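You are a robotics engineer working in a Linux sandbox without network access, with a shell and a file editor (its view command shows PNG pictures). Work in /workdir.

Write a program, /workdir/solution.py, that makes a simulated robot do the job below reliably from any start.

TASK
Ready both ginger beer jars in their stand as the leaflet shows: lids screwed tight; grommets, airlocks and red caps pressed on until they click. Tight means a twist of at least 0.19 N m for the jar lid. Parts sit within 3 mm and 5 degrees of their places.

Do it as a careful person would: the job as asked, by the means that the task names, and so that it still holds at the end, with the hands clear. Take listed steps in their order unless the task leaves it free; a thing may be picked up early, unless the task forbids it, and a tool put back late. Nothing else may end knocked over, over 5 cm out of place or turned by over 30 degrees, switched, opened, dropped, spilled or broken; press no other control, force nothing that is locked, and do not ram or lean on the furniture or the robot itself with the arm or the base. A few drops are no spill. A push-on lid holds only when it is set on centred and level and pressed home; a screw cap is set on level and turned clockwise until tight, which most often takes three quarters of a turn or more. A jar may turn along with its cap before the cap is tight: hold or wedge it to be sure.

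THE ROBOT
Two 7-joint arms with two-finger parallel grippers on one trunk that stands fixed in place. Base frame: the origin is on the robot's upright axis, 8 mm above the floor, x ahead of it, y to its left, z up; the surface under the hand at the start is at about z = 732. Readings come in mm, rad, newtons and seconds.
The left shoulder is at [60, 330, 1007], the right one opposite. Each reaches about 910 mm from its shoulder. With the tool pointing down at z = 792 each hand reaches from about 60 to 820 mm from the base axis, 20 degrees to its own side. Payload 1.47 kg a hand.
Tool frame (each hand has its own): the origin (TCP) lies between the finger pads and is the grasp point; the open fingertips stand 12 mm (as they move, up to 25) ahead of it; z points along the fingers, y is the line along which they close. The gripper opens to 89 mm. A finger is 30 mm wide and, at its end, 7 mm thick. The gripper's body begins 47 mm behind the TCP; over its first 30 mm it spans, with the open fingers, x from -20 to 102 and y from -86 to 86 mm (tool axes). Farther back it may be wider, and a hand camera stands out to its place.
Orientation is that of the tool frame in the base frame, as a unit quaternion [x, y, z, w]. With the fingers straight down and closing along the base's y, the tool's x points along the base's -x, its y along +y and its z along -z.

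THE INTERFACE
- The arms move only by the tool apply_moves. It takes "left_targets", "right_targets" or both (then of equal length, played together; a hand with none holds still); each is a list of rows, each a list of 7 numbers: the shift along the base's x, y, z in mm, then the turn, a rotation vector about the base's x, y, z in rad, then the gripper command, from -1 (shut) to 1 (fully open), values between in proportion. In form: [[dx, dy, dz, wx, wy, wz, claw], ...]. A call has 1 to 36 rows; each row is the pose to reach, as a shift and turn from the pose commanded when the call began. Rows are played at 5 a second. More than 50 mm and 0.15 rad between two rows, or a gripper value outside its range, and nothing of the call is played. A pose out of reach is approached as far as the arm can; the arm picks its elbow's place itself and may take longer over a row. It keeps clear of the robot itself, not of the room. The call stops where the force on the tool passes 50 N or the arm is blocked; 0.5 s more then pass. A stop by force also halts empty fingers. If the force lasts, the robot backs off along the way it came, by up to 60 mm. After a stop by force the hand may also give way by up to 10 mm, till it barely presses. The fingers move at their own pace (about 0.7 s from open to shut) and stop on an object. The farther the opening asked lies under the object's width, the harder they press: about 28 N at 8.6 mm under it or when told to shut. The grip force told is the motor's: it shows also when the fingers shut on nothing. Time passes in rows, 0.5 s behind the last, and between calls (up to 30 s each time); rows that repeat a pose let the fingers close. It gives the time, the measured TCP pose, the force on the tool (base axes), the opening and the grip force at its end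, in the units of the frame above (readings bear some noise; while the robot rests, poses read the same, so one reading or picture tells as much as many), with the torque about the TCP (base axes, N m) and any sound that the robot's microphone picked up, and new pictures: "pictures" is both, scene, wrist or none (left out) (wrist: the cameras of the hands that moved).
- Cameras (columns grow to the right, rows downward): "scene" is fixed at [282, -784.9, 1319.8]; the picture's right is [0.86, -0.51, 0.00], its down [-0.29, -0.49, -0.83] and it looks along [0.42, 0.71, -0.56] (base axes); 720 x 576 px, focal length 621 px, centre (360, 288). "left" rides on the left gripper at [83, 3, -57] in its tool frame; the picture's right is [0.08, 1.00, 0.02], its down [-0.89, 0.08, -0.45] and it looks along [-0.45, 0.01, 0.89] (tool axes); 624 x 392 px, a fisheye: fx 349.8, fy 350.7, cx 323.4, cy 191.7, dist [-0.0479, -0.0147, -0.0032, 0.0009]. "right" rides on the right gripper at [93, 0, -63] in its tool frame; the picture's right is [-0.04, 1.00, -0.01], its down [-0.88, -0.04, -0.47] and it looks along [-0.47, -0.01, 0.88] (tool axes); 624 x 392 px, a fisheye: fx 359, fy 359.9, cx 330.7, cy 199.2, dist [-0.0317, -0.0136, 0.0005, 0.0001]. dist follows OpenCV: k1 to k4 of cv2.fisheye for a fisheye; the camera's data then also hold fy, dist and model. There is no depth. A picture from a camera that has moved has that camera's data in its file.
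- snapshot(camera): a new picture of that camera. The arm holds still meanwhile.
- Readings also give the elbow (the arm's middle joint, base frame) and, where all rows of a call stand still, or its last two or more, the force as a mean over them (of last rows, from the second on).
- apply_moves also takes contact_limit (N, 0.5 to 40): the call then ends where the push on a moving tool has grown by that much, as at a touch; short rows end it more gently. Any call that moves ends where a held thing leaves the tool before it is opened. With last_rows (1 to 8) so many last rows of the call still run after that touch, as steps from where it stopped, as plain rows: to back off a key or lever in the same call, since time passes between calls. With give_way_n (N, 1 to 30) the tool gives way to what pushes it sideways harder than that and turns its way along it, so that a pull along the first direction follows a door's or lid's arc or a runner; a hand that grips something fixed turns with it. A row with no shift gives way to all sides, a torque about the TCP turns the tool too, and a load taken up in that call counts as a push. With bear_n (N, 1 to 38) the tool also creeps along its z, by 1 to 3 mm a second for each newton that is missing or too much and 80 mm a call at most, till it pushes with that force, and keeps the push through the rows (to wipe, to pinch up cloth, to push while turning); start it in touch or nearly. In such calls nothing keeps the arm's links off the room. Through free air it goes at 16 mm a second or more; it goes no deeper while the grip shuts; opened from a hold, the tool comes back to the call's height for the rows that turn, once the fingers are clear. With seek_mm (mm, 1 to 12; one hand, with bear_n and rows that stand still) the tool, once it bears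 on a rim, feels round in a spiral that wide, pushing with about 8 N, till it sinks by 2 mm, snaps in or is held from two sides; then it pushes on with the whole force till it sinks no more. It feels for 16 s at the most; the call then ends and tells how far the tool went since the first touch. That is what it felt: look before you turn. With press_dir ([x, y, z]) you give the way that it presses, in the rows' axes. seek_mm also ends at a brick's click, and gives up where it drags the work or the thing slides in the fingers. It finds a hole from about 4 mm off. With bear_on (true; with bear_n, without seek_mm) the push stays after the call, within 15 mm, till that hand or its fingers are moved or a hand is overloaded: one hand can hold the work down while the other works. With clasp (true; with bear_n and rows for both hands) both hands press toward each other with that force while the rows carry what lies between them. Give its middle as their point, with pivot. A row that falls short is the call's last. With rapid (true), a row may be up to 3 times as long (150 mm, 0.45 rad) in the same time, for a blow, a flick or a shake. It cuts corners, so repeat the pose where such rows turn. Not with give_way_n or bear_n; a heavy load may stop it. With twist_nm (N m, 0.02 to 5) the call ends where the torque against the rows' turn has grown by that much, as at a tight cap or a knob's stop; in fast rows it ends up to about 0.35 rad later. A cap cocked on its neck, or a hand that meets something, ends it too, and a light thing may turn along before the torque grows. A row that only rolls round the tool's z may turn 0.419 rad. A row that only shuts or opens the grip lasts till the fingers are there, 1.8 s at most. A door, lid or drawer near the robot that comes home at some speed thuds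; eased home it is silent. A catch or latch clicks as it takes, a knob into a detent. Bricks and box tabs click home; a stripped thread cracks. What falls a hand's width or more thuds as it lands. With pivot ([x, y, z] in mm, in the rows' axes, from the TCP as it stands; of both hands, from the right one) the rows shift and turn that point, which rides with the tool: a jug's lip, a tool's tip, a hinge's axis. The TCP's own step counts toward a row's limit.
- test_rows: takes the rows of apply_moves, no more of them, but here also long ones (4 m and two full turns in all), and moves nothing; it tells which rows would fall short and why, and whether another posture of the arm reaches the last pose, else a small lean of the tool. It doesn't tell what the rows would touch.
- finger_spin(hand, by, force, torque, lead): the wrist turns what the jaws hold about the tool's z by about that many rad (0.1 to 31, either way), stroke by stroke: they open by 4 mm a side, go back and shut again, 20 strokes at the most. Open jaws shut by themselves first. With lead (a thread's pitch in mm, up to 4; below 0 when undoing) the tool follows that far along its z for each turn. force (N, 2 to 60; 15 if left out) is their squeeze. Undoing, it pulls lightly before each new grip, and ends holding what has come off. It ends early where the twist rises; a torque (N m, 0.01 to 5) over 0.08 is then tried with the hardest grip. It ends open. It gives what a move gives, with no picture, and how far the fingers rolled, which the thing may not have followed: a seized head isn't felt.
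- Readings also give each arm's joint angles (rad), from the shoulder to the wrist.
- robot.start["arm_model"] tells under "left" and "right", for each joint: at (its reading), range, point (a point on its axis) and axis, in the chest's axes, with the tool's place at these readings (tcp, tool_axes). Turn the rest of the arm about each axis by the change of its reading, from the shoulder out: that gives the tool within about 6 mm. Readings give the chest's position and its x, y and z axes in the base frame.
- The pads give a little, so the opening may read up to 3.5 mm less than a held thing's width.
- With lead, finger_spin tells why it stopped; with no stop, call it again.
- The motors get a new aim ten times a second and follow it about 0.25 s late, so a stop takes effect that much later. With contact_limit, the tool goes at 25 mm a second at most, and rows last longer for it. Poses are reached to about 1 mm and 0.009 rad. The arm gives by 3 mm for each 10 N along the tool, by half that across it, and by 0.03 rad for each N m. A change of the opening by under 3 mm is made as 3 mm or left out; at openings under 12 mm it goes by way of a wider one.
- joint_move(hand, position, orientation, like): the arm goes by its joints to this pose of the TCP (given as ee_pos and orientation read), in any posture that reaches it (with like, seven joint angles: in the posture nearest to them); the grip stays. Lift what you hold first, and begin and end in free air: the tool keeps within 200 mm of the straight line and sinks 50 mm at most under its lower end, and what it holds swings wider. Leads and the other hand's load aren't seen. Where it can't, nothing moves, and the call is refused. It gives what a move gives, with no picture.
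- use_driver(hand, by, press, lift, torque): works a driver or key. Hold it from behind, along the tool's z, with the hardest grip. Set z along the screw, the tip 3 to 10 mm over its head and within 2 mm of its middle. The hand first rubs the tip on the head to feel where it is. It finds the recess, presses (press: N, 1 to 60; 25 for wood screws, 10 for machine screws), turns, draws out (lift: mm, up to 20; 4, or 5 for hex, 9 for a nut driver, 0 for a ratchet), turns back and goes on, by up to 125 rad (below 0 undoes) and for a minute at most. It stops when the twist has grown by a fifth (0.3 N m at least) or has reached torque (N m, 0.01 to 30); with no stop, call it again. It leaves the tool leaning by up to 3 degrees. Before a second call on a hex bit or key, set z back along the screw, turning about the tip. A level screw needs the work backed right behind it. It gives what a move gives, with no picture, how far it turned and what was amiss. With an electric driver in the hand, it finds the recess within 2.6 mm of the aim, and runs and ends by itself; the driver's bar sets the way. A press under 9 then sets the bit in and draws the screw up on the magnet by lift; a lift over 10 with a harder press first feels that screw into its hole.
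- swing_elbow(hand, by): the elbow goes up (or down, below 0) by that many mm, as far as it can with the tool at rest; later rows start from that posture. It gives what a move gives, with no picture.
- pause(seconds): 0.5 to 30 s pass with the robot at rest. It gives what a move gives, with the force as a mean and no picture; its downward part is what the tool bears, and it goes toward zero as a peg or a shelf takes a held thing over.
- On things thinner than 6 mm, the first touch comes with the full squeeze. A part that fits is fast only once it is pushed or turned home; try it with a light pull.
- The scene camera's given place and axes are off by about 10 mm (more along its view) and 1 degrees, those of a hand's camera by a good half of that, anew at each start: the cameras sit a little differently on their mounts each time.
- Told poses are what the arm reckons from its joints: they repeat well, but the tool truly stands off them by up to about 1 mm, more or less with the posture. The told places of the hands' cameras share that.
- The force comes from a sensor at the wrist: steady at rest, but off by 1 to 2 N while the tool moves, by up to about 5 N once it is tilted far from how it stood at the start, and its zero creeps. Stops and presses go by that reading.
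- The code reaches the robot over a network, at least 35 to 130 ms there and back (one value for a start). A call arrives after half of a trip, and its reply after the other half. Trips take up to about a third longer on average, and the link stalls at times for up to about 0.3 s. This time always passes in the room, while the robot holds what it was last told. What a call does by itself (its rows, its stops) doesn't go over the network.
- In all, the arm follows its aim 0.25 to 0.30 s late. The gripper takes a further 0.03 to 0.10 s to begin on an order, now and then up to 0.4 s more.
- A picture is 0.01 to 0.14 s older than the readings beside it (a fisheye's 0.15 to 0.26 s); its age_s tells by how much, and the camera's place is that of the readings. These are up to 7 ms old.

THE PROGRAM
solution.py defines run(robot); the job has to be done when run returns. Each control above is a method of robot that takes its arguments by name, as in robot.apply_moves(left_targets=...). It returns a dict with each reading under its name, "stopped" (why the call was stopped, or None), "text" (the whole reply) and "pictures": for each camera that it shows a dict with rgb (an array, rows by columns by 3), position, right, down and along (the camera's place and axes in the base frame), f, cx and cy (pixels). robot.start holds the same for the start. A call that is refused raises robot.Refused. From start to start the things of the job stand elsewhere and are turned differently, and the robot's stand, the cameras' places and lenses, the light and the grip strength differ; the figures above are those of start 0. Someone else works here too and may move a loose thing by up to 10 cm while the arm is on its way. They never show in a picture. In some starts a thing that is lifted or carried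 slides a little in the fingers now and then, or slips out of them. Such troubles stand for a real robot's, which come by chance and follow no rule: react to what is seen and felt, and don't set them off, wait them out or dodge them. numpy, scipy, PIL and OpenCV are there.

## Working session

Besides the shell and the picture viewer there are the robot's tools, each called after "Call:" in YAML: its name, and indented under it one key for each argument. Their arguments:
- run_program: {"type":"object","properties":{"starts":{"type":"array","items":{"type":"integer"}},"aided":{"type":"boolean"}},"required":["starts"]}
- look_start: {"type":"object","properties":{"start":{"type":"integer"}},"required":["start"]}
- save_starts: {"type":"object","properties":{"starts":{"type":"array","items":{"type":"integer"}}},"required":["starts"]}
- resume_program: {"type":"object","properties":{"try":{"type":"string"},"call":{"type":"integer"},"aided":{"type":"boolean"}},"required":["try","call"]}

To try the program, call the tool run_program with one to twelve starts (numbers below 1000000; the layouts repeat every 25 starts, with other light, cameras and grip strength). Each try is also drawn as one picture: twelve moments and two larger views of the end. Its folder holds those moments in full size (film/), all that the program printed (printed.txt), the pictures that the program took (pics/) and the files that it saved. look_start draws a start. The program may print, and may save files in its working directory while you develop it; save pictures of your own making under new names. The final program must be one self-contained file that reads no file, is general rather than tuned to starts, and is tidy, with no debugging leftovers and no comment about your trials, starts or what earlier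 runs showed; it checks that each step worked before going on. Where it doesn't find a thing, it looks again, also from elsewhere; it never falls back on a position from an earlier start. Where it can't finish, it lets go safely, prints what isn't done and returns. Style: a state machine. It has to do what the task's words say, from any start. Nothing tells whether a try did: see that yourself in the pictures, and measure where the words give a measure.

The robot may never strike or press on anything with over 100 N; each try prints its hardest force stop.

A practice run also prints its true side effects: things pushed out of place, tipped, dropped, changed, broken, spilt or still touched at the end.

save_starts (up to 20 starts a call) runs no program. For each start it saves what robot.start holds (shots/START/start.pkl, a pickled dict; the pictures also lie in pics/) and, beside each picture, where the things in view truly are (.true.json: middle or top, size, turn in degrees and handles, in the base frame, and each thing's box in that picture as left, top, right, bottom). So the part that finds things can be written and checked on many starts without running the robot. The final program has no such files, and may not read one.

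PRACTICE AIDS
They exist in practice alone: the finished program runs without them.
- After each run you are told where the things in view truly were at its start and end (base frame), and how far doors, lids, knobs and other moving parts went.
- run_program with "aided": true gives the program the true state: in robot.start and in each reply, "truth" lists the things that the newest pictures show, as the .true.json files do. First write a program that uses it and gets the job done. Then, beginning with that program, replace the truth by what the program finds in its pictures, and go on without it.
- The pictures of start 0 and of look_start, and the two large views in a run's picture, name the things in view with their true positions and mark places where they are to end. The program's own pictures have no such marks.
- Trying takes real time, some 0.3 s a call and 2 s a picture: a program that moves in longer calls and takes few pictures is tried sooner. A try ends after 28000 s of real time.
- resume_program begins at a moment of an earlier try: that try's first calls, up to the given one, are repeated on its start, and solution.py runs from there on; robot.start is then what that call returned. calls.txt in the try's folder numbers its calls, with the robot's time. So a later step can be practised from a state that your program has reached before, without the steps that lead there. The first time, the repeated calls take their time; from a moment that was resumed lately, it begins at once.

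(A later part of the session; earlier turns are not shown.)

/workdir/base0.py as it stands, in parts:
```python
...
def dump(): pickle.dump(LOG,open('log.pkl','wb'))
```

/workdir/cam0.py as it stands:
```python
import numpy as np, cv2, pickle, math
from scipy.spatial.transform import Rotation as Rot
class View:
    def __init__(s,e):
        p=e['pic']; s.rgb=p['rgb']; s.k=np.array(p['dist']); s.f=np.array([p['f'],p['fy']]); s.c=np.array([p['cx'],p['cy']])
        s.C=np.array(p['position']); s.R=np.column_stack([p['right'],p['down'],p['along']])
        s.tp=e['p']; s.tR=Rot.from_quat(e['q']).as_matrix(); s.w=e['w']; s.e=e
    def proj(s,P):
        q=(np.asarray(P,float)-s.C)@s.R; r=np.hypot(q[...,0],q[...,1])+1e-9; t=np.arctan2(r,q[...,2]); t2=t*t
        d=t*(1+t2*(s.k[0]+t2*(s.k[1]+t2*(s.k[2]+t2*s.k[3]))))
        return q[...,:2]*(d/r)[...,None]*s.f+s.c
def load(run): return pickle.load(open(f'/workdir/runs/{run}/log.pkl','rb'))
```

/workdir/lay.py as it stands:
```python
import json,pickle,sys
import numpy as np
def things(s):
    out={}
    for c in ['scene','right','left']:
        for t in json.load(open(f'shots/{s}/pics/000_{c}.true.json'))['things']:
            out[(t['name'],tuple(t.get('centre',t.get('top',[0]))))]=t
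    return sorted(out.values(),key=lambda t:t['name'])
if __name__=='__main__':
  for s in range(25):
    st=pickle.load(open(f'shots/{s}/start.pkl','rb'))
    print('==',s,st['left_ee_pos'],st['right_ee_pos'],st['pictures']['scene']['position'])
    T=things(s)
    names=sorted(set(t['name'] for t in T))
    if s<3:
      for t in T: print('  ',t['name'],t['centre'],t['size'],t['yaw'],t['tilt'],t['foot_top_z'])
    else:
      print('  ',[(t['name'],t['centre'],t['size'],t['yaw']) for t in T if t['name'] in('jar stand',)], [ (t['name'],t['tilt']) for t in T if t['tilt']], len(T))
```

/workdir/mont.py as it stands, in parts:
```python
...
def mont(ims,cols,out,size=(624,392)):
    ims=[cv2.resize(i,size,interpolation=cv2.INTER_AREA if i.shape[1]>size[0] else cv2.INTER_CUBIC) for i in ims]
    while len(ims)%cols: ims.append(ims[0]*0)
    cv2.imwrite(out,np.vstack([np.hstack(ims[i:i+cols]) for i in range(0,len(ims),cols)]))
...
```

View /workdir/v/m.png

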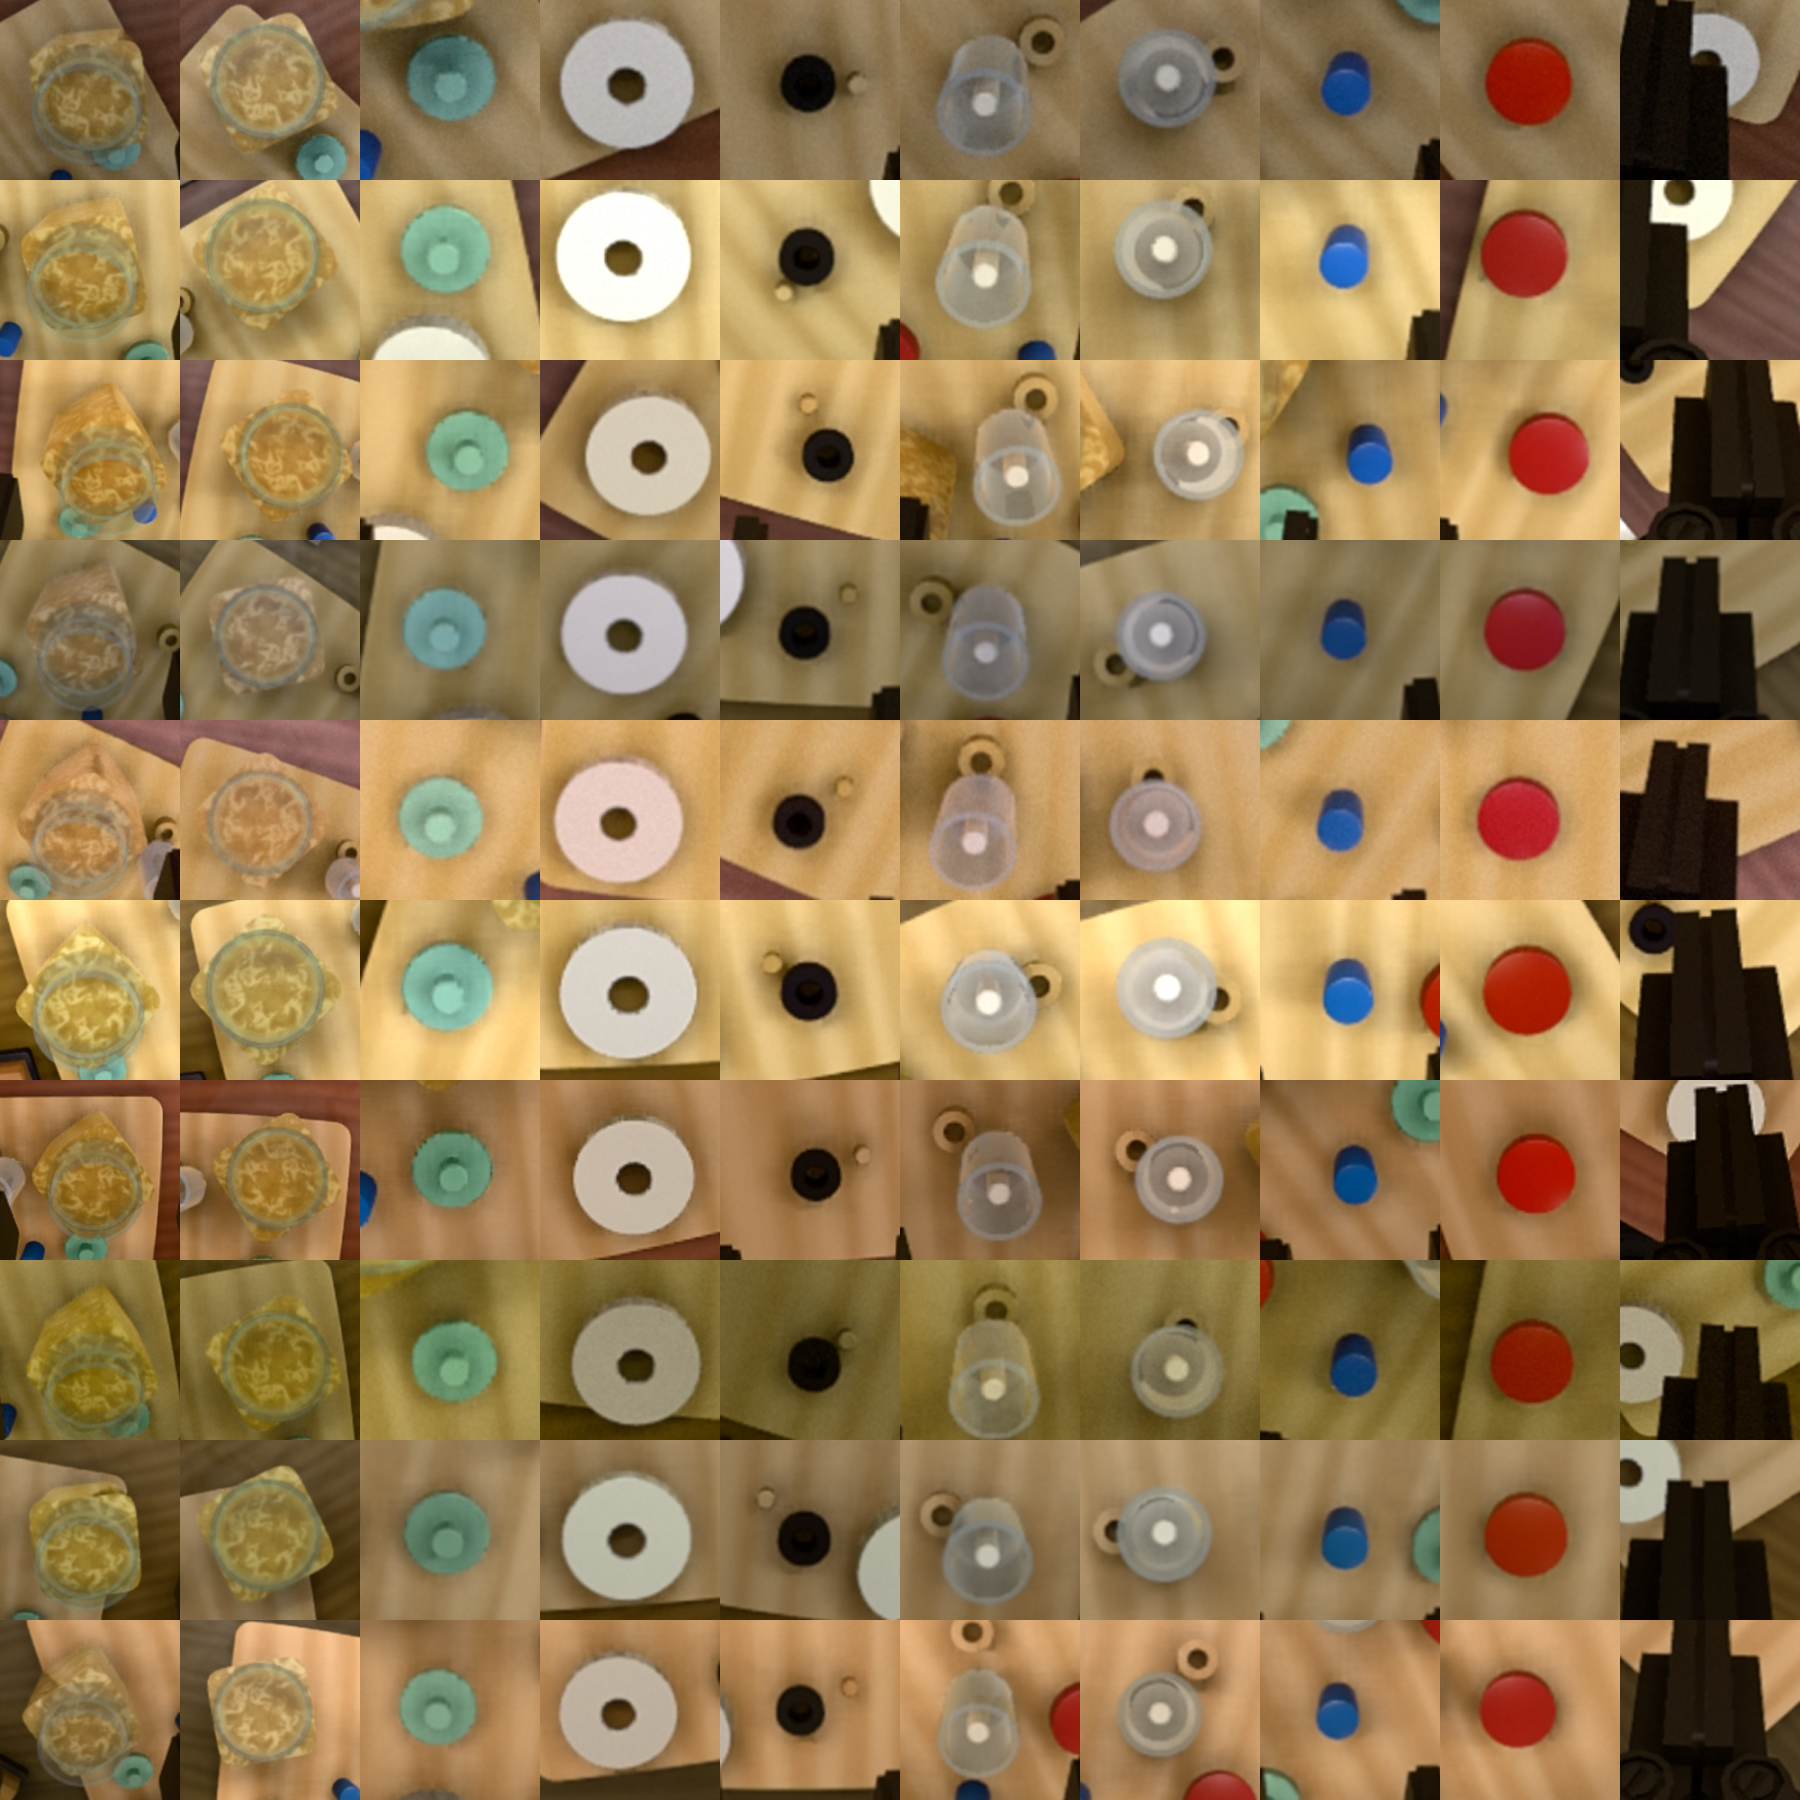

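```bash
cd /workdir && cat > t2.py <<'E'
from lay import *
D={}
for s in range(25):
    T=things(s); st=[t for t in T if t['name']=='jar stand'][0]; b=[t for t in T if t['name']=='parts board'][0]
    k=(st['size'][0]+b['size'][1])/(189+279)
    z0=[t for t in T if t['name']=='jar lid'][0]['foot_top_z'][0]
    for t in T: D.setdefault(t['name'],[]).append(list(np.array(t['size'])/k)+[(t['foot_top_z'][0]-z0)/k,(t['foot_top_z'][1]-z0)/k])
for n,v in D.items(): print(n,np.mean(v,0).round(2),np.std(v,0).round(2))
E
python3 t2.py
cat > t3.py <<'E'
from cam0 import *; from lay import things; from mont import mont
ims=[]
for s,names in [(11,['jar lid','grommet','airlock','glass weight','starter jar']),(13,['jar lid','grommet','airlock','glass weight','starter jar'])]:
    import json
    im=cv2.imread(f'shots/{s}/pics/000_scene.png')
    T=json.load(open(f'shots/{s}/pics/000_scene.true.json'))['things']
    for n in names:
        b=max([t['box'] for t in T if t['name']==n and 'box' in t],key=lambda b:b[2]-b[0]); r=max(b[2]-b[0],b[3]-b[1])+10
        c=cv2.getRectSubPix(im,(r,r),((b[0]+b[2])/2,(b[1]+b[3])/2))
        if n=='grommet': c=(255*(c/255)**.5).astype(np.uint8)
        ims.append(c)
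mont(ims,5,'v/m.png',(300,300))
E
python3 t3.py
```

```text
airlock [30.83 30.83 65.49  0.   65.49] [0.33 0.33 0.28 0.   0.38]
airlock float [19.21 19.21 28.96  0.   28.75] [0.27 0.27 0.31 0.   0.45]
dust cap [36.5  36.5  12.14  0.   12.06] [0.27 0.27 0.22 0.   0.32]
glass weight [37.7  37.7  21.16  0.   21.25] [0.31 0.31 0.26 0.   0.42]
grommet [23.12 23.12 14.3   0.   14.42] [0.26 0.26 0.25 0.   0.37]
jar lid [54.95 53.51 15.53  0.   15.54] [0.29 0.32 0.34 0.   0.42]
jar stand [188.77  92.41  36.5   -9.62  26.92] [0.19 0.28 0.27 0.47 0.4 ]
parts board [240.85 279.23  22.16  -9.66  12.46] [0.37 0.19 0.25 0.47 0.39]
starter jar [ 55.87  55.87 105.99   0.   105.87] [0.3 0.3 0.3 0.  0.4]
```

View /workdir/v/m.png

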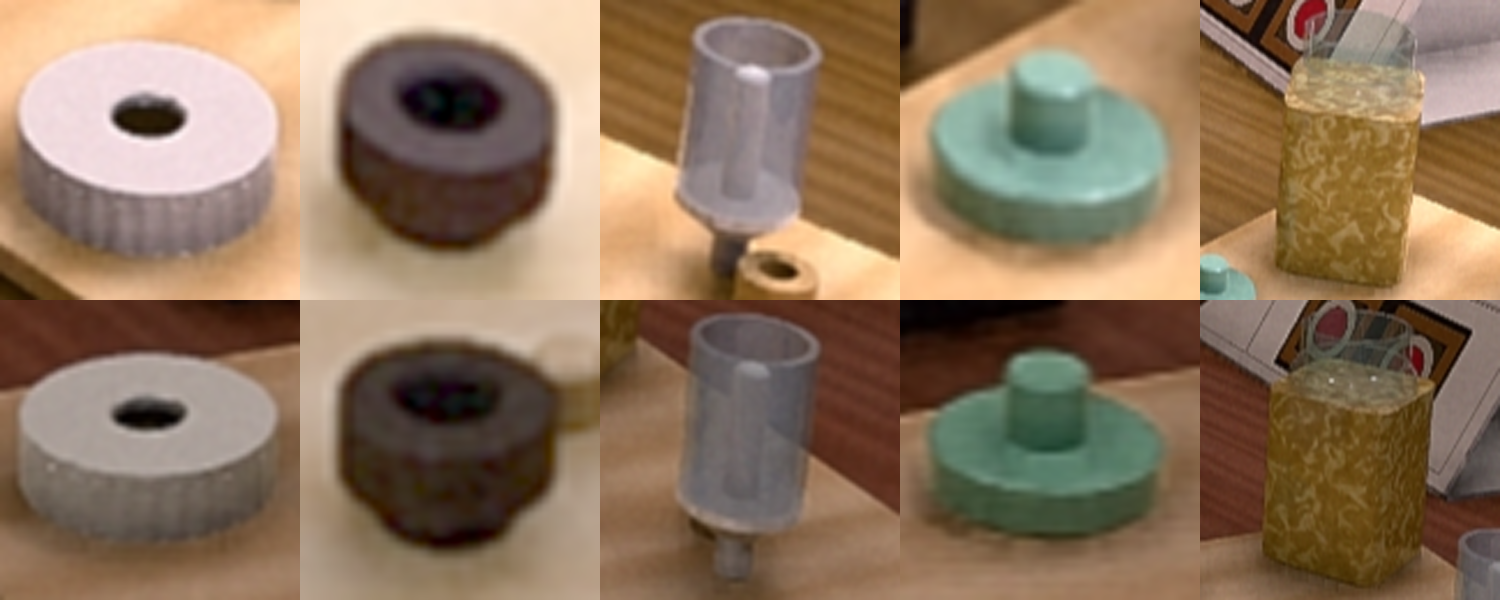

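```bash
cd /workdir && cat > eng.py <<'E'
import numpy as np, cv2, pickle, math
from scipy.spatial.transform import Rotation as Rot
from scipy.ndimage import gaussian_filter1d
from lay import things
def load(run): return pickle.load(open(f'/workdir/runs/{run}/log.pkl','rb'))
def rv(v): return Rot.from_rotvec(v).as_matrix()
def tip(w): return math.sqrt(55**2-(w/2-8.935)**2)-30.04
class View:
    def __init__(s,e):
        p=e['pic']; s.rgb=p['rgb']; s.k=np.array(p['dist']); s.f=np.array([p['f'],p['fy']]); s.c=np.array([p['cx'],p['cy']])
        s.C0=np.array(p['position']); s.R0=Rot.from_matrix(np.column_stack([p['right'],p['down'],p['along']])).as_matrix()
        s.tp=e['p']; s.tR=Rot.from_quat(e['q']).as_matrix(); s.w=e['w']; s.e=e; s.set(np.zeros(7))
        s.im=cv2.GaussianBlur(s.rgb.astype(np.float32),(0,0),.6)
        m=np.ones(s.rgb.shape[:2],np.uint8); m[:4]=m[-4:]=0; m[:,:4]=m[:,-4:]=0
        for sg in(1,-1):
            P=np.array([[x,sg*(s.w/2+y),z] for x in(-22,24) for y in(-7,22) for z in(tip(s.w)+7,0,-30)])
            cv2.fillConvexPoly(m,cv2.convexHull(s.proj(s.tp+P@s.tR.T).astype(np.int32)),0)
        s.mask=m
    def set(s,m): s.C=s.C0+s.R0@m[:3]; s.R=s.R0@rv(m[3:6]); s.ff=s.f*(1+m[6])
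    def proj(s,P):
        q=(np.asarray(P,float)-s.C)@s.R; r=np.hypot(q[...,0],q[...,1])+1e-9; t=np.arctan2(r,q[...,2]); t2=t*t
        d=t*(1+t2*(s.k[0]+t2*(s.k[1]+t2*(s.k[2]+t2*s.k[3]))))
        return q[...,:2]*(d/r)[...,None]*s.ff+s.c
    def ray(s,u):
        m=(np.array(u,float)-s.c)/s.ff; d=np.linalg.norm(m); t=d
        for _ in range(10): t2=t*t; t=d/(1+t2*(s.k[0]+t2*(s.k[1]+t2*(s.k[2]+t2*s.k[3]))))
        return s.R@np.r_[m/d*math.sin(t),math.cos(t)]
    def samp(s,u,im=None):
        u=np.asarray(u,np.float32); return cv2.remap(s.im if im is None else im,u[...,0],u[...,1],cv2.INTER_LINEAR if im is not None else cv2.INTER_CUBIC)
G=dict(lidR=27.5,lidH=16,holeR=7.7,holeH=16,capR=19,capH=12.6,floR=10,floH=30,wR=19.5,wH=10,gR=12,gH=15,gH0=5,z=0,capH0=0,floH0=0,wH0=0)
ED={'jar lid':[('lidR','lidH','lidH',1,'white'),('holeR','holeH','holeH',-1,'white')],'dust cap':[('capR','capH0','capH',1,'own')],'airlock float':[('floR','floH0','floH',1,'own')],'glass weight':[('wR','wH0','wH',1,'own')],'grommet':[('gR','gH0','gH',1,'dark')]}
def measure(v,P,T,O,cue,reach):
    u=v.proj(P); t=v.proj(P+.1*T)-u; n=np.c_[t[:,1],-t[:,0]]; n/=np.linalg.norm(n,axis=1)[:,None]
    n*=np.sign(((v.proj(P+.1*O)-u)*n).sum(1))[:,None]
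    ts=np.arange(-reach-2.5,reach+2.6,.5); U=u[:,None]+n[:,None]*ts[None,:,None]
    c=v.samp(U); ok=v.samp(U,v.mask).min(1)>0
    if not ok.any(): return u,n,ok
    if cue=='own':
        F=np.median(c[ok,0],0); F/=np.linalg.norm(F); B=np.median(c[ok,-1],0); B-=F*(B@F); sig=c@(B/np.linalg.norm(B))
    elif cue=='white': sig=-c[...,2]
    else: sig=c.mean(2)
    g=gaussian_filter1d(sig,1.2,order=1,axis=1)[:,4:-4]*2; i=g.argmax(1); ok&=(i>0)&(i<g.shape[1]-1); i=i.clip(1,g.shape[1]-2); r=np.arange(len(i))
    a,b,d=g[r,i-1],g[r,i],g[r,i+1]; ok&=b>1.5
    off=ts[4:-4][i]+.25*(a-d)/np.minimum(a-2*b+d,-1e-6)
    return u+n*off[:,None],n,ok
def calib(V,parts,z0,s,freeG=(),sig=None,fs=1e-6,ssig=.05):
    names=list(parts); g=dict(G)
    x=np.r_[np.zeros(7),z0,s,np.ravel([parts[n] for n in names]),[g[k] for k in freeG]]; x0=x.copy()
    sg=np.r_[[6]*3,[.012]*3,fs,20,ssig,[20]*2*len(names),[2]*len(freeG)]
    shift={}
    for reach in(10,8,4,2,2):
        obs=[]
        g.update(zip(freeG,x[9+2*len(names):]))
        for iv,v in enumerate(V):
            v.set(x[:7])
            for j,nm in enumerate(names):
                c=np.r_[x[9+2*j:11+2*j],x[7]]
                for R,H0,H1,o,cue in ED[nm]:
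                    a=np.linspace(0,2*np.pi,48,endpoint=False); N=np.c_[np.cos(a),np.sin(a),0*a]; T=np.c_[-np.sin(a),np.cos(a),0*a]
                    front=N@(v.C-c)>g[R]*x[8]
                    P=c+x[8]*(N*g[R]+np.outer(np.where(front,g[H0],g[H1]),[0,0,1]))
                    u,n,ok=measure(v,P,T,o*N,cue,reach)
                    if ok.sum()>30: obs.append((iv,j,R,H0,H1,N[ok],front[ok],u[ok],n[ok]))
        def res(x):
            g.update(zip(freeG,x[9+2*len(names):]))
            for v in V: v.set(x[:7])
            return np.concatenate([((V[iv].proj(np.r_[x[9+2*j:11+2*j],x[7]]+x[8]*(N*g[R]+np.outer(np.where(f,g[H0],g[H1]),[0,0,1])))-u)*n).sum(1) for iv,j,R,H0,H1,N,f,u,n in obs])
        r=res(x); J=np.array([(res(x+np.eye(len(x))[i]*sg[i]*1e-3)-r)*1e3 for i in range(len(x))]).T; d=np.zeros(len(x))
        for it in range(6):
            e=r+J@d; w=1/(1+(e/(reach/4 if it else 10))**2)/1.0
            H=J.T@(J*w[:,None])+np.eye(len(x)); d=-np.linalg.solve(H,J.T@(w*r)+(x-x0)/sg)
        x=x+d*sg
    r=res(x)
    return x,dict(g),1.48*np.median(abs(r)),np.sqrt(np.diag(np.linalg.inv(H)))*sg,obs
def side(s,h):
    T=things(s%25); st=[t for t in T if t['name']=='jar stand'][0]; sg=1 if h=='left' else -1
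    b=[t for t in T if t['name']=='parts board'][0]
    return {t['name']:t for t in T if (t['centre'][1]-st['centre'][1])*sg>=0},(st['size'][0]+b['size'][1]+b['size'][0])/(196+290+250)
SETS=[(s,h) for s in [0,3,5,7,8,11,13,15,18,23] for h in('left','right') if (s,h) not in[(15,'right'),(18,'right')]]
E
cat > t4.py <<'E'
from eng import *
import sys
np.set_printoptions(linewidth=200,suppress=True,precision=2)
free=['lidR','holeR','holeH','capR','capH','floR','floH','wR','wH','gR','gH','gH0','capH0','floH0','wH0']
A=[]
for s,h in SETS:
    L=load(f'004_start{s}'); P,k=side(s,h)
    V=[View(e) for e in L if e['hand']==h and e['tag']!='over']
    z0=P['jar lid']['foot_top_z'][0]
    x,g,r,sd,obs=calib(V,{n:P[n]['centre'][:2] for n in ED},z0,k,free,fs=.01,ssig=1e-5)
    print(s,h,x[:3],x[3:7]*1000,'dz %.2f'%(x[7]-z0),'r %.2f'%r,(x[9:19]-np.ravel([P[n]['centre'][:2] for n in ED])).reshape(-1,2).mean(0),len(obs))
    A.append([g[k] for k in free])
print(sd[:9]*[1,1,1,1e3,1e3,1e3,1e3,1,1])
for k,m,s in zip(free,np.mean(A,0),np.std(A,0)): print(k,'%.2f %.2f'%(m,s),end='; ')
E
time python3 t4.py
```

```text
0 left [1.26 1.81 3.44] [-7.98 -1.68  2.84  0.31] dz -0.12 r 0.39 [ 0.3  -0.42] 62
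0 right [-4.41 -2.18 -6.61] [ -7.44   8.92 -11.71   4.25] dz -0.76 r 0.30 [0.18 0.12] 59
3 left [1.47 4.01 8.72] [-13.48  -2.77  -0.53  -0.17] dz -2.00 r 0.46 [-0.12  0.71] 60
3 right [-7.63 -1.26  2.64] [ 1.1  -1.84  0.63 -3.38] dz 0.97 r 0.32 [ 0.31 -0.02] 60
5 left [-9.65  1.06 -6.51] [-9.8  -9.33  6.76 -1.05] dz -0.02 r 0.42 [0.08 2.34] 62
5 right [ 2.1  -3.5  -6.72] [-10.79  -1.99  -3.85  -0.23] dz -0.52 r 0.41 [0.07 0.19] 60
7 left [ -0.1    0.86 -10.4 ] [-3.85 -3.54  5.8  10.43] dz -0.81 r 0.74 [ 0.29 -1.1 ] 73
7 right [ 4.99 -4.62 -6.22] [2.49 0.15 6.91 5.89] dz -0.70 r 0.43 [ 0.56 -0.46] 51
8 left [-5.13  0.7   0.66] [2.28 3.56 2.04 4.32] dz 0.84 r 0.32 [ 0.34 -0.4 ] 58
8 right [ 2.06 -3.11 -1.93] [-2.87  5.58 -8.94  1.87] dz 0.48 r 0.40 [-0.36  0.15] 79
11 left [-0.68  2.72 -0.28] [-6.24  2.43 -3.71 -1.53] dz 0.63 r 0.35 [0.08 0.16] 69
11 right [ 1.94 -2.88  5.84] [-11.61  -2.58  -0.54   1.93] dz 0.26 r 0.35 [0.92 0.07] 55
13 left [-2.32 -5.29 -8.08] [ -8.7   -0.65 -10.86   1.1 ] dz -0.40 r 0.37 [ 0.8  -0.77] 53
13 right [ 5.15  3.99 -4.06] [-3.27 -3.58  7.62  5.77] dz 0.75 r 0.32 [0.   0.36] 58
15 left [-3.38 -6.67  0.11] [-1.54  3.01 -7.56  0.48] dz 0.50 r 0.35 [0.53 0.47] 49
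18 left [ 5.39 -1.19  9.79] [ -1.12 -10.63  10.    -0.62] dz 0.73 r 0.32 [-0.84 -0.41] 52
23 left [  0.64  -1.68 -12.16] [ 3.42 -2.76  4.82  5.02] dz -0.50 r 0.49 [1.3  0.39] 62
23 right [ 1.52 -3.7  -6.06] [-11.45  16.98   6.53   3.38] dz 0.59 r 0.38 [ 0.6 -0.2] 62
[0.21 0.3  0.52 1.02 0.71 0.46 1.76 0.37 0.  ]
lidR 28.53 0.09; holeR 7.93 0.12; holeH 15.32 0.17; capR 18.72 0.07; capH 10.90 0.72; floR 9.30 1.29; floH 28.93 0.54; wR 19.44 0.10; wH 8.57 0.47; gR 11.68 0.10; gH 14.55 0.72; gH0 6.01 0.78; capH0 0.12 0.63; floH0 0.16 0.65; wH0 4.95 1.87; 
real	0m11.609s
user	0m20.176s
sys	0m0.300s
```

```bash
cd /workdir && sed -i 's/^G=dict.*/G=dict(lidR=28.5,lidH=16,holeR=7.93,holeH=15.4,capR=18.75,capH=11.2,floR=9.9,floH=29,wR=19.45,wH=9,gR=11.7,gH=14.6,gH0=6,z=0,capH0=0,floH0=0,wH0=3)/' eng.py && cat > t5.py <<'E'
from eng import *
from scipy.optimize import least_squares
np.set_printoptions(linewidth=200,suppress=True,precision=2)
FP=dict(th=6.3,th2=12.5,step=19,x2=15)
def fing(w,d,fp):
    out=[]; t=tip(w); th,th2,step,x2=fp
    for sg in(1,-1):
        L=[((15,2,t),(15,th-1,t),(0,0,1),4),((15,th,t-1.5),(15,th,t-step+2),(0,1,0),8),((x2,th+1.5,t-step),(x2,th2-1,t-step),(0,0,1),4),((x2,th2,t-step-1.5),(x2,th2,t-step-12),(0,1,0),6)]
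        if w>25: L+=[((12,0,t),(-13,0,t),(0,0,1),8)]
        for a,b,o,n in L:
            P=np.linspace(a,b,n)+[0,w/2,0]; m=np.array([1,sg,1.]); T=np.subtract(b,a)*m
            out.append(np.c_[P*m+d,np.tile(T/np.linalg.norm(T),(n,1)),np.tile(o*m,(n,1))])
    return np.vstack(out)
CAL={}
for s,h in SETS:
    L=load(f'004_start{s}'); P,k=side(s,h)
    V=[View(e) for e in L if e['hand']==h and e['tag']!='over']
    z0=P['jar lid']['foot_top_z'][0]
    VV=V[:4]+V[9:11]
    x,g,r,sd,obs=calib(VV,{n:P[n]['centre'][:2] for n in ED},z0,k,[])
    rr=[];sh=[]
    for iv in range(len(VV)):
        o=[((VV[iv].proj(np.r_[x[9+2*j:11+2*j],x[7]]+x[8]*(N*g[R]+np.outer(np.where(f,g[H0],g[H1]),[0,0,1])))-u),n) for i,j,R,H0,H1,N,f,u,n in obs if i==iv]
        if not o: continue
        e=np.concatenate([(a*b).sum(1) for a,b in o]); n=np.vstack([b for a,b in o]); ok=abs(e)<1.5; d=np.linalg.lstsq(n[ok],e[ok],rcond=None)[0]; rr.append(1.48*np.median(abs(e-n@d))); sh.append(np.linalg.norm(d))
    for v in V: v.set(x[:7]); v.mask[4:-4,4:-4]=1
    CAL[s,h]=x
    y=np.r_[0,0,0,list(FP.values())]
    for reach in(8,4,2,2):
        ob=[]
        for v in V:
            F=fing(v.w,y[:3],y[3:]); u,n,ok=measure(v,v.tp+F[:,:3]@v.tR.T,F[:,3:6]@v.tR.T,F[:,6:]@v.tR.T,'dark',reach); ob.append((v,u,n,ok))
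        f=lambda y:np.concatenate([((v.proj(v.tp+fing(v.w,y[:3],y[3:])[:,:3]@v.tR.T)-u)*n).sum(1)[ok] for v,u,n,ok in ob])
        R=least_squares(f,y,loss='soft_l1',f_scale=.5,max_nfev=6); y=R.x
    print(s,h,'dz %.2f ds %.4f r %.2f in-view %.2f shift %.2f'%(x[7]-z0,x[8]-k,r,np.mean(rr),np.mean(sh)),y,'%.2f'%(1.48*np.median(abs(R.fun))))
pickle.dump(CAL,open('cal.pkl','wb'))
E
time python3 t5.py
```

```text
0 left dz 0.18 ds -0.0065 r 0.43 in-view 0.41 shift 0.51 [ 0.29  0.92 -1.9   7.24 12.46 13.13 11.31] 0.88
0 right dz -0.55 ds -0.0075 r 0.32 in-view 0.32 shift 0.19 [ 0.34 -0.01  0.13  7.16 13.74  9.9   7.9 ] 0.72
3 left dz -2.60 ds -0.0086 r 0.34 in-view 0.34 shift 0.19 [-0.29  0.51  2.32  7.18 13.43 15.17  8.6 ] 0.90
3 right dz 1.62 ds -0.0014 r 0.26 in-view 0.29 shift 0.10 [ 1.    0.2  -2.39  7.16 14.2   8.83  6.93] 0.81
5 left dz 1.39 ds -0.0017 r 0.30 in-view 0.27 shift 0.25 [ 0.91  0.79 -3.96  7.24 13.86  9.76  7.78] 0.83
5 right dz 2.45 ds 0.0022 r 0.46 in-view 0.39 shift 0.41 [ 2.14 -1.08 -5.54  7.1  13.63  9.96  7.95] 0.67
7 left dz -2.00 ds 0.0137 r 0.43 in-view 0.33 shift 0.42 [ 4.16  0.34 -3.04  7.11 13.7   9.99  7.96] 0.72
7 right dz -0.59 ds -0.0030 r 0.38 in-view 0.42 shift 0.21 [ 1.05  0.17 -0.81  7.21 13.6  10.05  8.3 ] 0.81
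8 left dz 0.03 ds -0.0048 r 0.34 in-view 0.33 shift 0.16 [-0.14 -0.26 -0.7   7.21 13.31 11.22  9.44] 0.94
8 right dz 0.91 ds -0.0095 r 0.40 in-view 0.36 shift 0.31 [ 0.06 -0.91 -1.21  7.14 13.27 10.61  8.86] 0.80
11 left dz 1.25 ds 0.0088 r 0.37 in-view 0.30 shift 0.32 [ 2.07 -0.49 -5.09  7.33 13.8   9.97  8.14] 0.75
11 right dz -0.52 ds 0.0015 r 0.32 in-view 0.32 shift 0.20 [ 0.18  0.44 -1.07  7.4  13.26 10.76  9.08] 1.00
13 left dz -0.32 ds 0.0024 r 0.37 in-view 0.41 shift 0.35 [ 1.42  2.26 -0.88  7.31 13.03 12.18 10.43] 0.92
13 right dz 0.50 ds -0.0017 r 0.26 in-view 0.27 shift 0.12 [ 0.43  0.3  -1.2   7.32 14.07  9.67  7.55] 0.73
15 left dz 1.63 ds -0.0078 r 0.35 in-view 0.32 shift 0.29 [ 0.08  0.01 -1.77  7.25 13.88  9.51  7.68] 0.73
18 left dz 0.14 ds -0.0023 r 0.28 in-view 0.28 shift 0.16 [-0.24  0.02 -1.57  7.3  12.98 10.85  9.48] 0.81
23 left dz -0.53 ds -0.0015 r 0.34 in-view 0.35 shift 0.16 [ 2.2  -0.1  -1.08  7.17 13.75 13.    7.91] 0.54
23 right dz -0.67 ds -0.0021 r 0.27 in-view 0.27 shift 0.13 [ 1.26  0.61 -0.51  7.2  13.81 12.58  7.91] 0.56
real	0m24.409s
user	0m24.275s
sys	0m0.284s
```

```bash
cd /workdir && cat > t6.py <<'E'
from eng import *; from mont import mont
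CAL=pickle.load(open('cal.pkl','rb'))
s,h=11,'right'
V=[View(e) for e in load(f'004_start{s}') if e['hand']==h and e['tag']!='over']
ims=[]
for v in [V[1],V[14],V[8]]:
    v.set(CAL[s,h][:7]); im=(255*(v.rgb[250:,130:500,::-1]/255)**.5).astype(np.uint8); im=cv2.resize(im,None,fx=3,fy=3,interpolation=cv2.INTER_CUBIC)
    t=tip(v.w)
    for sg in(1,-1):
        P=np.array([(-15,0,t-20),(-15,0,t),(15,0,t),(15,7,t),(15,7,t-19),(15,13,t-19),(15,13,t-35)])+[0,v.w/2,0]; P[:,1]*=sg
        u=(v.proj(v.tp+P@v.tR.T)-[130,250]+.5)*3-.5
        cv2.polylines(im,[u.round().astype(np.int32)],False,(0,0,255),1)
    ims.append(im); print(v.w)
cv2.imwrite('v/m.png',np.vstack(ims))
E
python3 t6.py
```

```text
0.0
33.6
72.4
```

View /workdir/v/m.png

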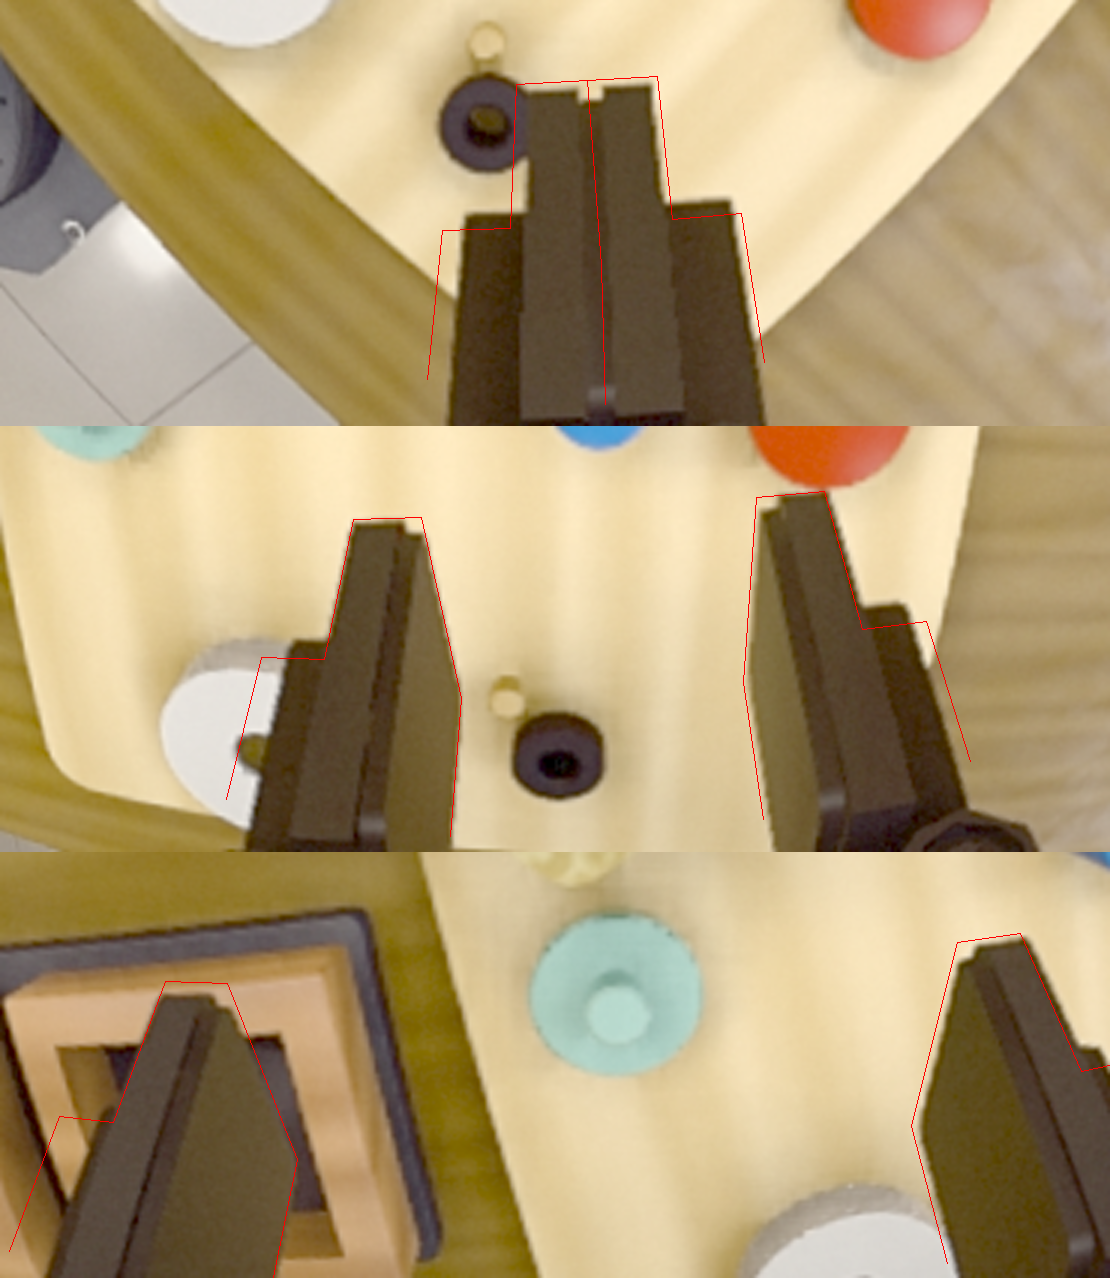

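```bash
cd /workdir && cat > t7.py <<'E'
from eng import *
from scipy.optimize import least_squares
np.set_printoptions(linewidth=200,suppress=True,precision=2)
FP=dict(th=7.1,th2=13.6,step=10,x2=8,c=8.9,ins=1,yin=0,k=1.0)
def fing(w,d,fp):
    out=[]; th,th2,step,x2,c,ins,yin,k=fp; t=math.sqrt(55**2-(w/2-c)**2)-55; t=t*k+25
    for sg in(1,-1):
        L=[((15,2.5,t),(15,th-1,t),(0,0,1),4),((15,th,t-1.5),(15,th,t-12),(0,1,0),8),((x2,th+2.5,t-step),(x2,th2-1,t-step),(0,0,1),4),((x2,th2,t-step-1.5),(x2,th2,t-step-12),(0,1,0),6)]
        if w>25: L+=[((12,yin,t-ins),(-11,yin,t-ins),(0,0,1),8)]
        for a,b,o,n in L:
            P=np.linspace(a,b,n)+[0,w/2,0]; m=np.array([1,sg,1.]); T=np.subtract(b,a)*m
            out.append(np.c_[P*m+d,np.tile(T/np.linalg.norm(T),(n,1)),np.tile(o*m,(n,1))])
    return np.vstack(out)
CAL=pickle.load(open('cal.pkl','rb')); VS=[]
for s,h in SETS:
    V=[View(e) for e in load(f'004_start{s}') if e['hand']==h and e['tag']!='over']
    Rm=Rot.from_matrix([v.R0.T@v.tR for v in V]).mean().as_matrix(); tm=np.mean([v.R0.T@(v.tp-v.C0) for v in V],0)
    for v in V: v.set(CAL[s,h][:7]); v.mask[4:-4,4:-4]=1; v.tR=v.R0@Rm; v.tp=v.C0+v.R0@tm
    VS.append([v for v in V if v.w>10])
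fp=np.array(list(FP.values())); D=np.zeros((len(VS),3))
for reach in(8,4,3,2,2):
    Js=[];rs=[]
    for i,V in enumerate(VS):
        ob=[]
        for v in V:
            F=fing(v.w,D[i],fp); u,n,ok=measure(v,v.tp+F[:,:3]@v.tR.T,F[:,3:6]@v.tR.T,F[:,6:]@v.tR.T,'dark',reach); ob.append((v,u,n,ok))
        f=lambda y:np.concatenate([((v.proj(v.tp+fing(v.w,y[:3],y[3:])[:,:3]@v.tR.T)-u)*n).sum(1)[ok] for v,u,n,ok in ob])
        y=np.r_[D[i],fp]; r=f(y); J=np.array([(f(y+np.eye(len(y))[k]*1e-3)-r)*1e3 for k in range(len(y))]).T
        JJ=np.zeros((len(r),len(fp)+D.size)); JJ[:,:len(fp)]=J[:,3:]; JJ[:,len(fp)+3*i:len(fp)+3*i+3]=J[:,:3]; Js.append(JJ); rs.append(r)
    J=np.vstack(Js); r=np.concatenate(rs); d=np.zeros(J.shape[1])
    if reach==8: J[:,:len(fp)]=0
    for it in range(8):
        w=1/(1+((r+J@d)/(reach/5 if it else 10))**2); d=-np.linalg.solve(J.T@(J*w[:,None])+np.eye(len(d))*1e-2,J.T@(w*r))
    fp+=d[:len(fp)]; D+=d[len(fp):].reshape(-1,3)
    print(dict(zip(FP,fp.round(2).tolist())),1.48*np.median(abs(r+J@d)))
print(D.T); print(np.median(D,0),D.std(0))
E
time python3 t7.py
```

```text
{'th': 7.1, 'th2': 13.6, 'step': 10.0, 'x2': 8.0, 'c': 8.9, 'ins': 1.0, 'yin': 0.0, 'k': 1.0} 0.8280063602308692
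{'th': 6.9, 'th2': 13.92, 'step': 8.68, 'x2': 6.85, 'c': 9.35, 'ins': -1.22, 'yin': 0.11, 'k': 1.01} 0.358115532318043
{'th': 6.91, 'th2': 13.93, 'step': 8.69, 'x2': 6.84, 'c': 9.32, 'ins': -1.19, 'yin': 0.12, 'k': 1.01} 0.35355778857647496
{'th': 6.91, 'th2': 13.93, 'step': 8.69, 'x2': 6.85, 'c': 9.28, 'ins': -1.19, 'yin': 0.12, 'k': 1.01} 0.34517763291025527
{'th': 6.92, 'th2': 13.93, 'step': 8.69, 'x2': 6.85, 'c': 9.28, 'ins': -1.19, 'yin': 0.12, 'k': 1.01} 0.34497809318851924
[[ 0.94  1.03  0.22  1.66  1.7   2.67  4.73  1.83  0.6   0.65  3.05  1.11  2.5   1.32  0.99  0.53  2.81  1.98]
 [ 0.92 -0.03  0.49  0.1   0.7  -1.14  0.33  0.15 -0.23 -0.92 -0.49  0.44  2.36  0.33  0.03 -0.01 -0.07  0.62]
 [-2.76 -0.77  1.58 -3.23 -4.95 -6.31 -3.87 -1.78 -1.64 -2.22 -6.22 -2.02 -1.72 -2.48 -2.74 -2.45 -1.87 -1.39]]
[ 1.49  0.12 -2.33] [1.1  0.74 1.83]
real	0m11.431s
user	0m10.958s
sys	0m1.387s
```

```bash
cd /workdir && cat > t8.py <<'E'
from eng import *
np.set_printoptions(linewidth=200,suppress=True,precision=2)
CAL=pickle.load(open('cal.pkl','rb'))
S={'jar lid':(18,16),'dust cap':(9,12),'airlock float':(4,29),'glass weight':(13,10),'grommet':(8,15),'airlock':(9,62),'starter jar':(12,92)}
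D={}
def f(c):
    l=np.log(c+12); return np.array([l.mean(),l[0]-l[1],l[1]-l[2]])
def ring(v,c,r):
    a=np.linspace(0,6.28,24); u=v.proj(np.array(c)+r*np.c_[np.cos(a),np.sin(a),0*a])[None]
    if v.samp(u,v.mask).min()==0: return None
    return f(np.median(v.samp(u)[0],0))
for s,h in SETS:
    P,k=side(s,h); x=CAL[s,h]; B=[]
    for e in load(f'004_start{s}'):
        if e['hand']!=h: continue
        v=View(e); v.set(x[:7])
        b=ring(v,[*P['airlock float']['centre'][:2],x[7]],26)
        if b is None: continue
        B.append(b)
        for n,(r,hh) in S.items():
            c=ring(v,[*P[n]['centre'][:2],x[7]+hh*k],r)
            if c is not None: D.setdefault(n,[]).append(c-b); D.setdefault(n+' abs',[]).append(c)
        st=P['jar stand']; a=math.radians(st['yaw']); u=np.array([math.cos(a),math.sin(a),0]); n=np.array([-u[1],u[0],0]); u*=np.sign(u[1])*(1 if h=='left' else -1)
        c0=np.r_[st['centre'][:2],x[7]]
        for nm,p in [('frame',c0+k*(50*u+36*n+[0,0,28])),('floor',c0+k*(50*u)),('table',c0+85*n*np.sign(n[0]))]:
            c=ring(v,p,2)
            if c is not None: D.setdefault(nm,[]).append(c-b)
    D.setdefault('board abs',[]).extend(B); D.setdefault('board sd',[]).append(np.std(B,0))
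for n,v in sorted(D.items()): print('%-18s'%n,*[np.percentile(np.array(v)[:,i],[1,50,99]) for i in range(3)])
E
python3 t8.py
```

```text
airlock            [-0.33 -0.03  0.26] [-0.19 -0.11 -0.04] [-0.44 -0.25 -0.09]
airlock abs        [4.58 4.89 5.2 ] [0.02 0.08 0.2 ] [-0.01  0.12  0.39]
airlock float      [-0.85 -0.46 -0.07] [-2.19 -0.88 -0.34] [-1.1  -0.89 -0.6 ]
airlock float abs  [4.02 4.46 5.01] [-1.97 -0.68 -0.14] [-0.66 -0.5  -0.27]
board abs          [4.55 4.89 5.27] [0.12 0.18 0.36] [0.18 0.38 0.64]
board sd           [0.02 0.06 0.1 ] [0.   0.01 0.02] [0.02 0.02 0.04]
dust cap           [-1.23 -0.73 -0.34] [0.68 1.15 1.77] [-0.7  -0.14  0.85]
dust cap abs       [3.63 4.15 4.65] [0.91 1.33 1.94] [-0.22  0.22  1.29]
floor              [-1.35 -0.93 -0.26] [-0.18 -0.09  0.09] [-0.52 -0.34 -0.01]
frame              [-0.39 -0.13  0.12] [-0.02  0.11  0.22] [-0.27  0.03  0.41]
glass weight       [-0.16  0.    0.61] [-0.65 -0.46 -0.23] [-0.36 -0.24 -0.12]
glass weight abs   [4.61 4.97 5.58] [-0.47 -0.28  0.01] [-0.02  0.17  0.3 ]
grommet            [-1.96 -1.68 -1.39] [-0.07  0.01  0.19] [-0.45 -0.22  0.16]
grommet abs        [2.91 3.22 3.66] [0.08 0.22 0.45] [-0.08  0.17  0.66]
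jar lid            [0.15 0.41 0.56] [-0.22 -0.13 -0.09] [-0.46 -0.32 -0.2 ]
jar lid abs        [5.   5.31 5.58] [-0.04  0.04  0.15] [-0.06  0.07  0.18]
starter jar        [-0.33  0.06  0.54] [-0.14 -0.04  0.06] [-0.32 -0.01  0.31]
starter jar abs    [4.57 5.   5.4 ] [0.05 0.15 0.28] [0.1  0.36 0.74]
table              [-0.78 -0.45  0.16] [-0.1   0.08  0.36] [-0.5   0.01  0.61]
```

```bash
cd /workdir && cat > t9.py <<'E'
from eng import *
from scipy.optimize import minimize
from scipy.ndimage import maximum_filter
np.set_printoptions(linewidth=200,suppress=True,precision=2)
CAL=pickle.load(open('cal.pkl','rb'))
def rh(V,c,k,rs,hs,yaw=None,n=32):
    if yaw is None:
        a=np.linspace(0,2*np.pi,n,endpoint=False); N=np.c_[np.cos(a),np.sin(a),0*a]; B=N*0
    else:
        a=np.repeat(np.arange(4),n//4)*np.pi/2+yaw; N=np.c_[np.cos(a),np.sin(a),0*a]; B=np.c_[-np.sin(a),np.cos(a),0*a]*np.tile(np.linspace(-21,21,n//4),4)[:,None]
    acc=0;cnt=0
    for v in V:
        P=c+k*(B[None,None]+rs[None,:,None,None]*N[None,None]+hs[:,None,None,None]*np.array([0,0,1.]))
        u=v.proj(P).reshape(-1,n,2); m=v.samp(u,v.mask)
        if m.mean()<.97: continue
        l=v.samp(u,v.lg).reshape(len(hs),len(rs),n,3); acc=acc+np.gradient(l.mean(2),rs,axis=1); cnt+=1
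    return acc/cnt
out={}
for s,h in SETS[:14]:
    P,k=side(s,h); x=CAL[s,h]
    V=[View(e) for e in load(f'004_start{s}') if e['hand']==h and e['tag']!='over']
    for v in V: v.set(x[:7]); v.lg=np.log(v.im+12)
    for nm,rs,hs,w in [('airlock',np.arange(1,20,.3),np.arange(10,78,1.),[-1,0,1]),('starter jar',np.arange(16,32,.3),np.arange(70,120,1.),[-1,0,1]),('jar stand',np.arange(24,50,.3),np.arange(-10,40,1.),[.3,.3,.3])]:
        c=np.r_[P[nm]['centre'][:2],x[7]]; yaw=None
        if nm=='jar stand':
            yaw=math.radians(P[nm]['yaw']); u=np.array([math.cos(yaw),math.sin(yaw),0]); u*=np.sign(u[1])*(1 if h=='left' else -1); c0=c.copy(); c=c+50*k*u
        r=minimize(lambda d:-((rh(V,c+[*d,0],k,rs[::2],hs[::3],yaw,16)@w)**2).sum(),[0,0],method='Nelder-Mead',options=dict(initial_simplex=[[0,0],[1,0],[0,1]],xatol=.15,fatol=1,maxfev=30))
        c=c+[*r.x,0]
        if yaw is not None: print('%.1f'%((c-c0)@u/k),end=' ')
        out.setdefault(nm,[rs,hs,[]])[2].append(rh(V,c,k,rs,hs,yaw))
ims=[]
for nm,(rs,hs,A) in out.items():
    A=np.mean(A,0)
    for cn,w in (('L',[1/3]*3),('B/R',[-1,0,1])):
        m=A@w; a=abs(m); pk=np.argwhere((a==maximum_filter(a,(7,5)))&(a>.3*a.max()))
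        print('\n',nm,cn,[(round(float(rs[j]),1),float(hs[i]),round(float(m[i,j]),3)) for i,j in pk])
        ims.append(cv2.resize((128+127*m[::-1]/a.max()).astype(np.uint8),(200,300)))
cv2.imwrite('v/m.png',np.hstack(ims))
E
time python3 t9.py
```

```text
51.8 51.3 52.2 52.4 51.5 51.3 51.0 51.5 51.2 51.6 51.9 52.3 50.1 52.3 
 airlock L [(16.3, 23.0, -0.094), (4.3, 59.0, -0.163), (16.0, 69.0, -0.066)]

 airlock B/R [(16.6, 23.0, -0.098), (16.3, 68.0, -0.127)]

 starter jar L [(31.9, 78.0, -0.025), (30.1, 80.0, -0.028), (31.6, 85.0, -0.031), (21.4, 93.0, 0.023), (24.1, 94.0, -0.045), (31.9, 97.0, -0.023), (20.8, 102.0, -0.021), (30.1, 102.0, -0.023), (31.9, 105.0, -0.033), (20.8, 110.0, 0.019), (23.8, 110.0, -0.059), (30.7, 110.0, -0.033), (31.6, 111.0, -0.033), (29.2, 113.0, -0.033), (27.7, 115.0, -0.038), (26.2, 116.0, -0.039), (31.9, 116.0, -0.03)]

 starter jar B/R [(30.1, 83.0, -0.028), (27.4, 89.0, -0.034), (21.1, 94.0, 0.062), (24.4, 94.0, -0.033), (21.1, 110.0, 0.075), (24.1, 110.0, -0.093)]

 jar stand L [(29.1, 27.0, 0.347), (42.0, 27.0, -0.242)]

 jar stand B/R [(28.5, 5.0, -0.137), (44.1, 10.0, 0.106), (27.0, 25.0, -0.104), (29.7, 26.0, 0.101), (41.4, 26.0, -0.074)]
real	0m22.073s
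user	0m22.269s
sys	0m0.603s
```

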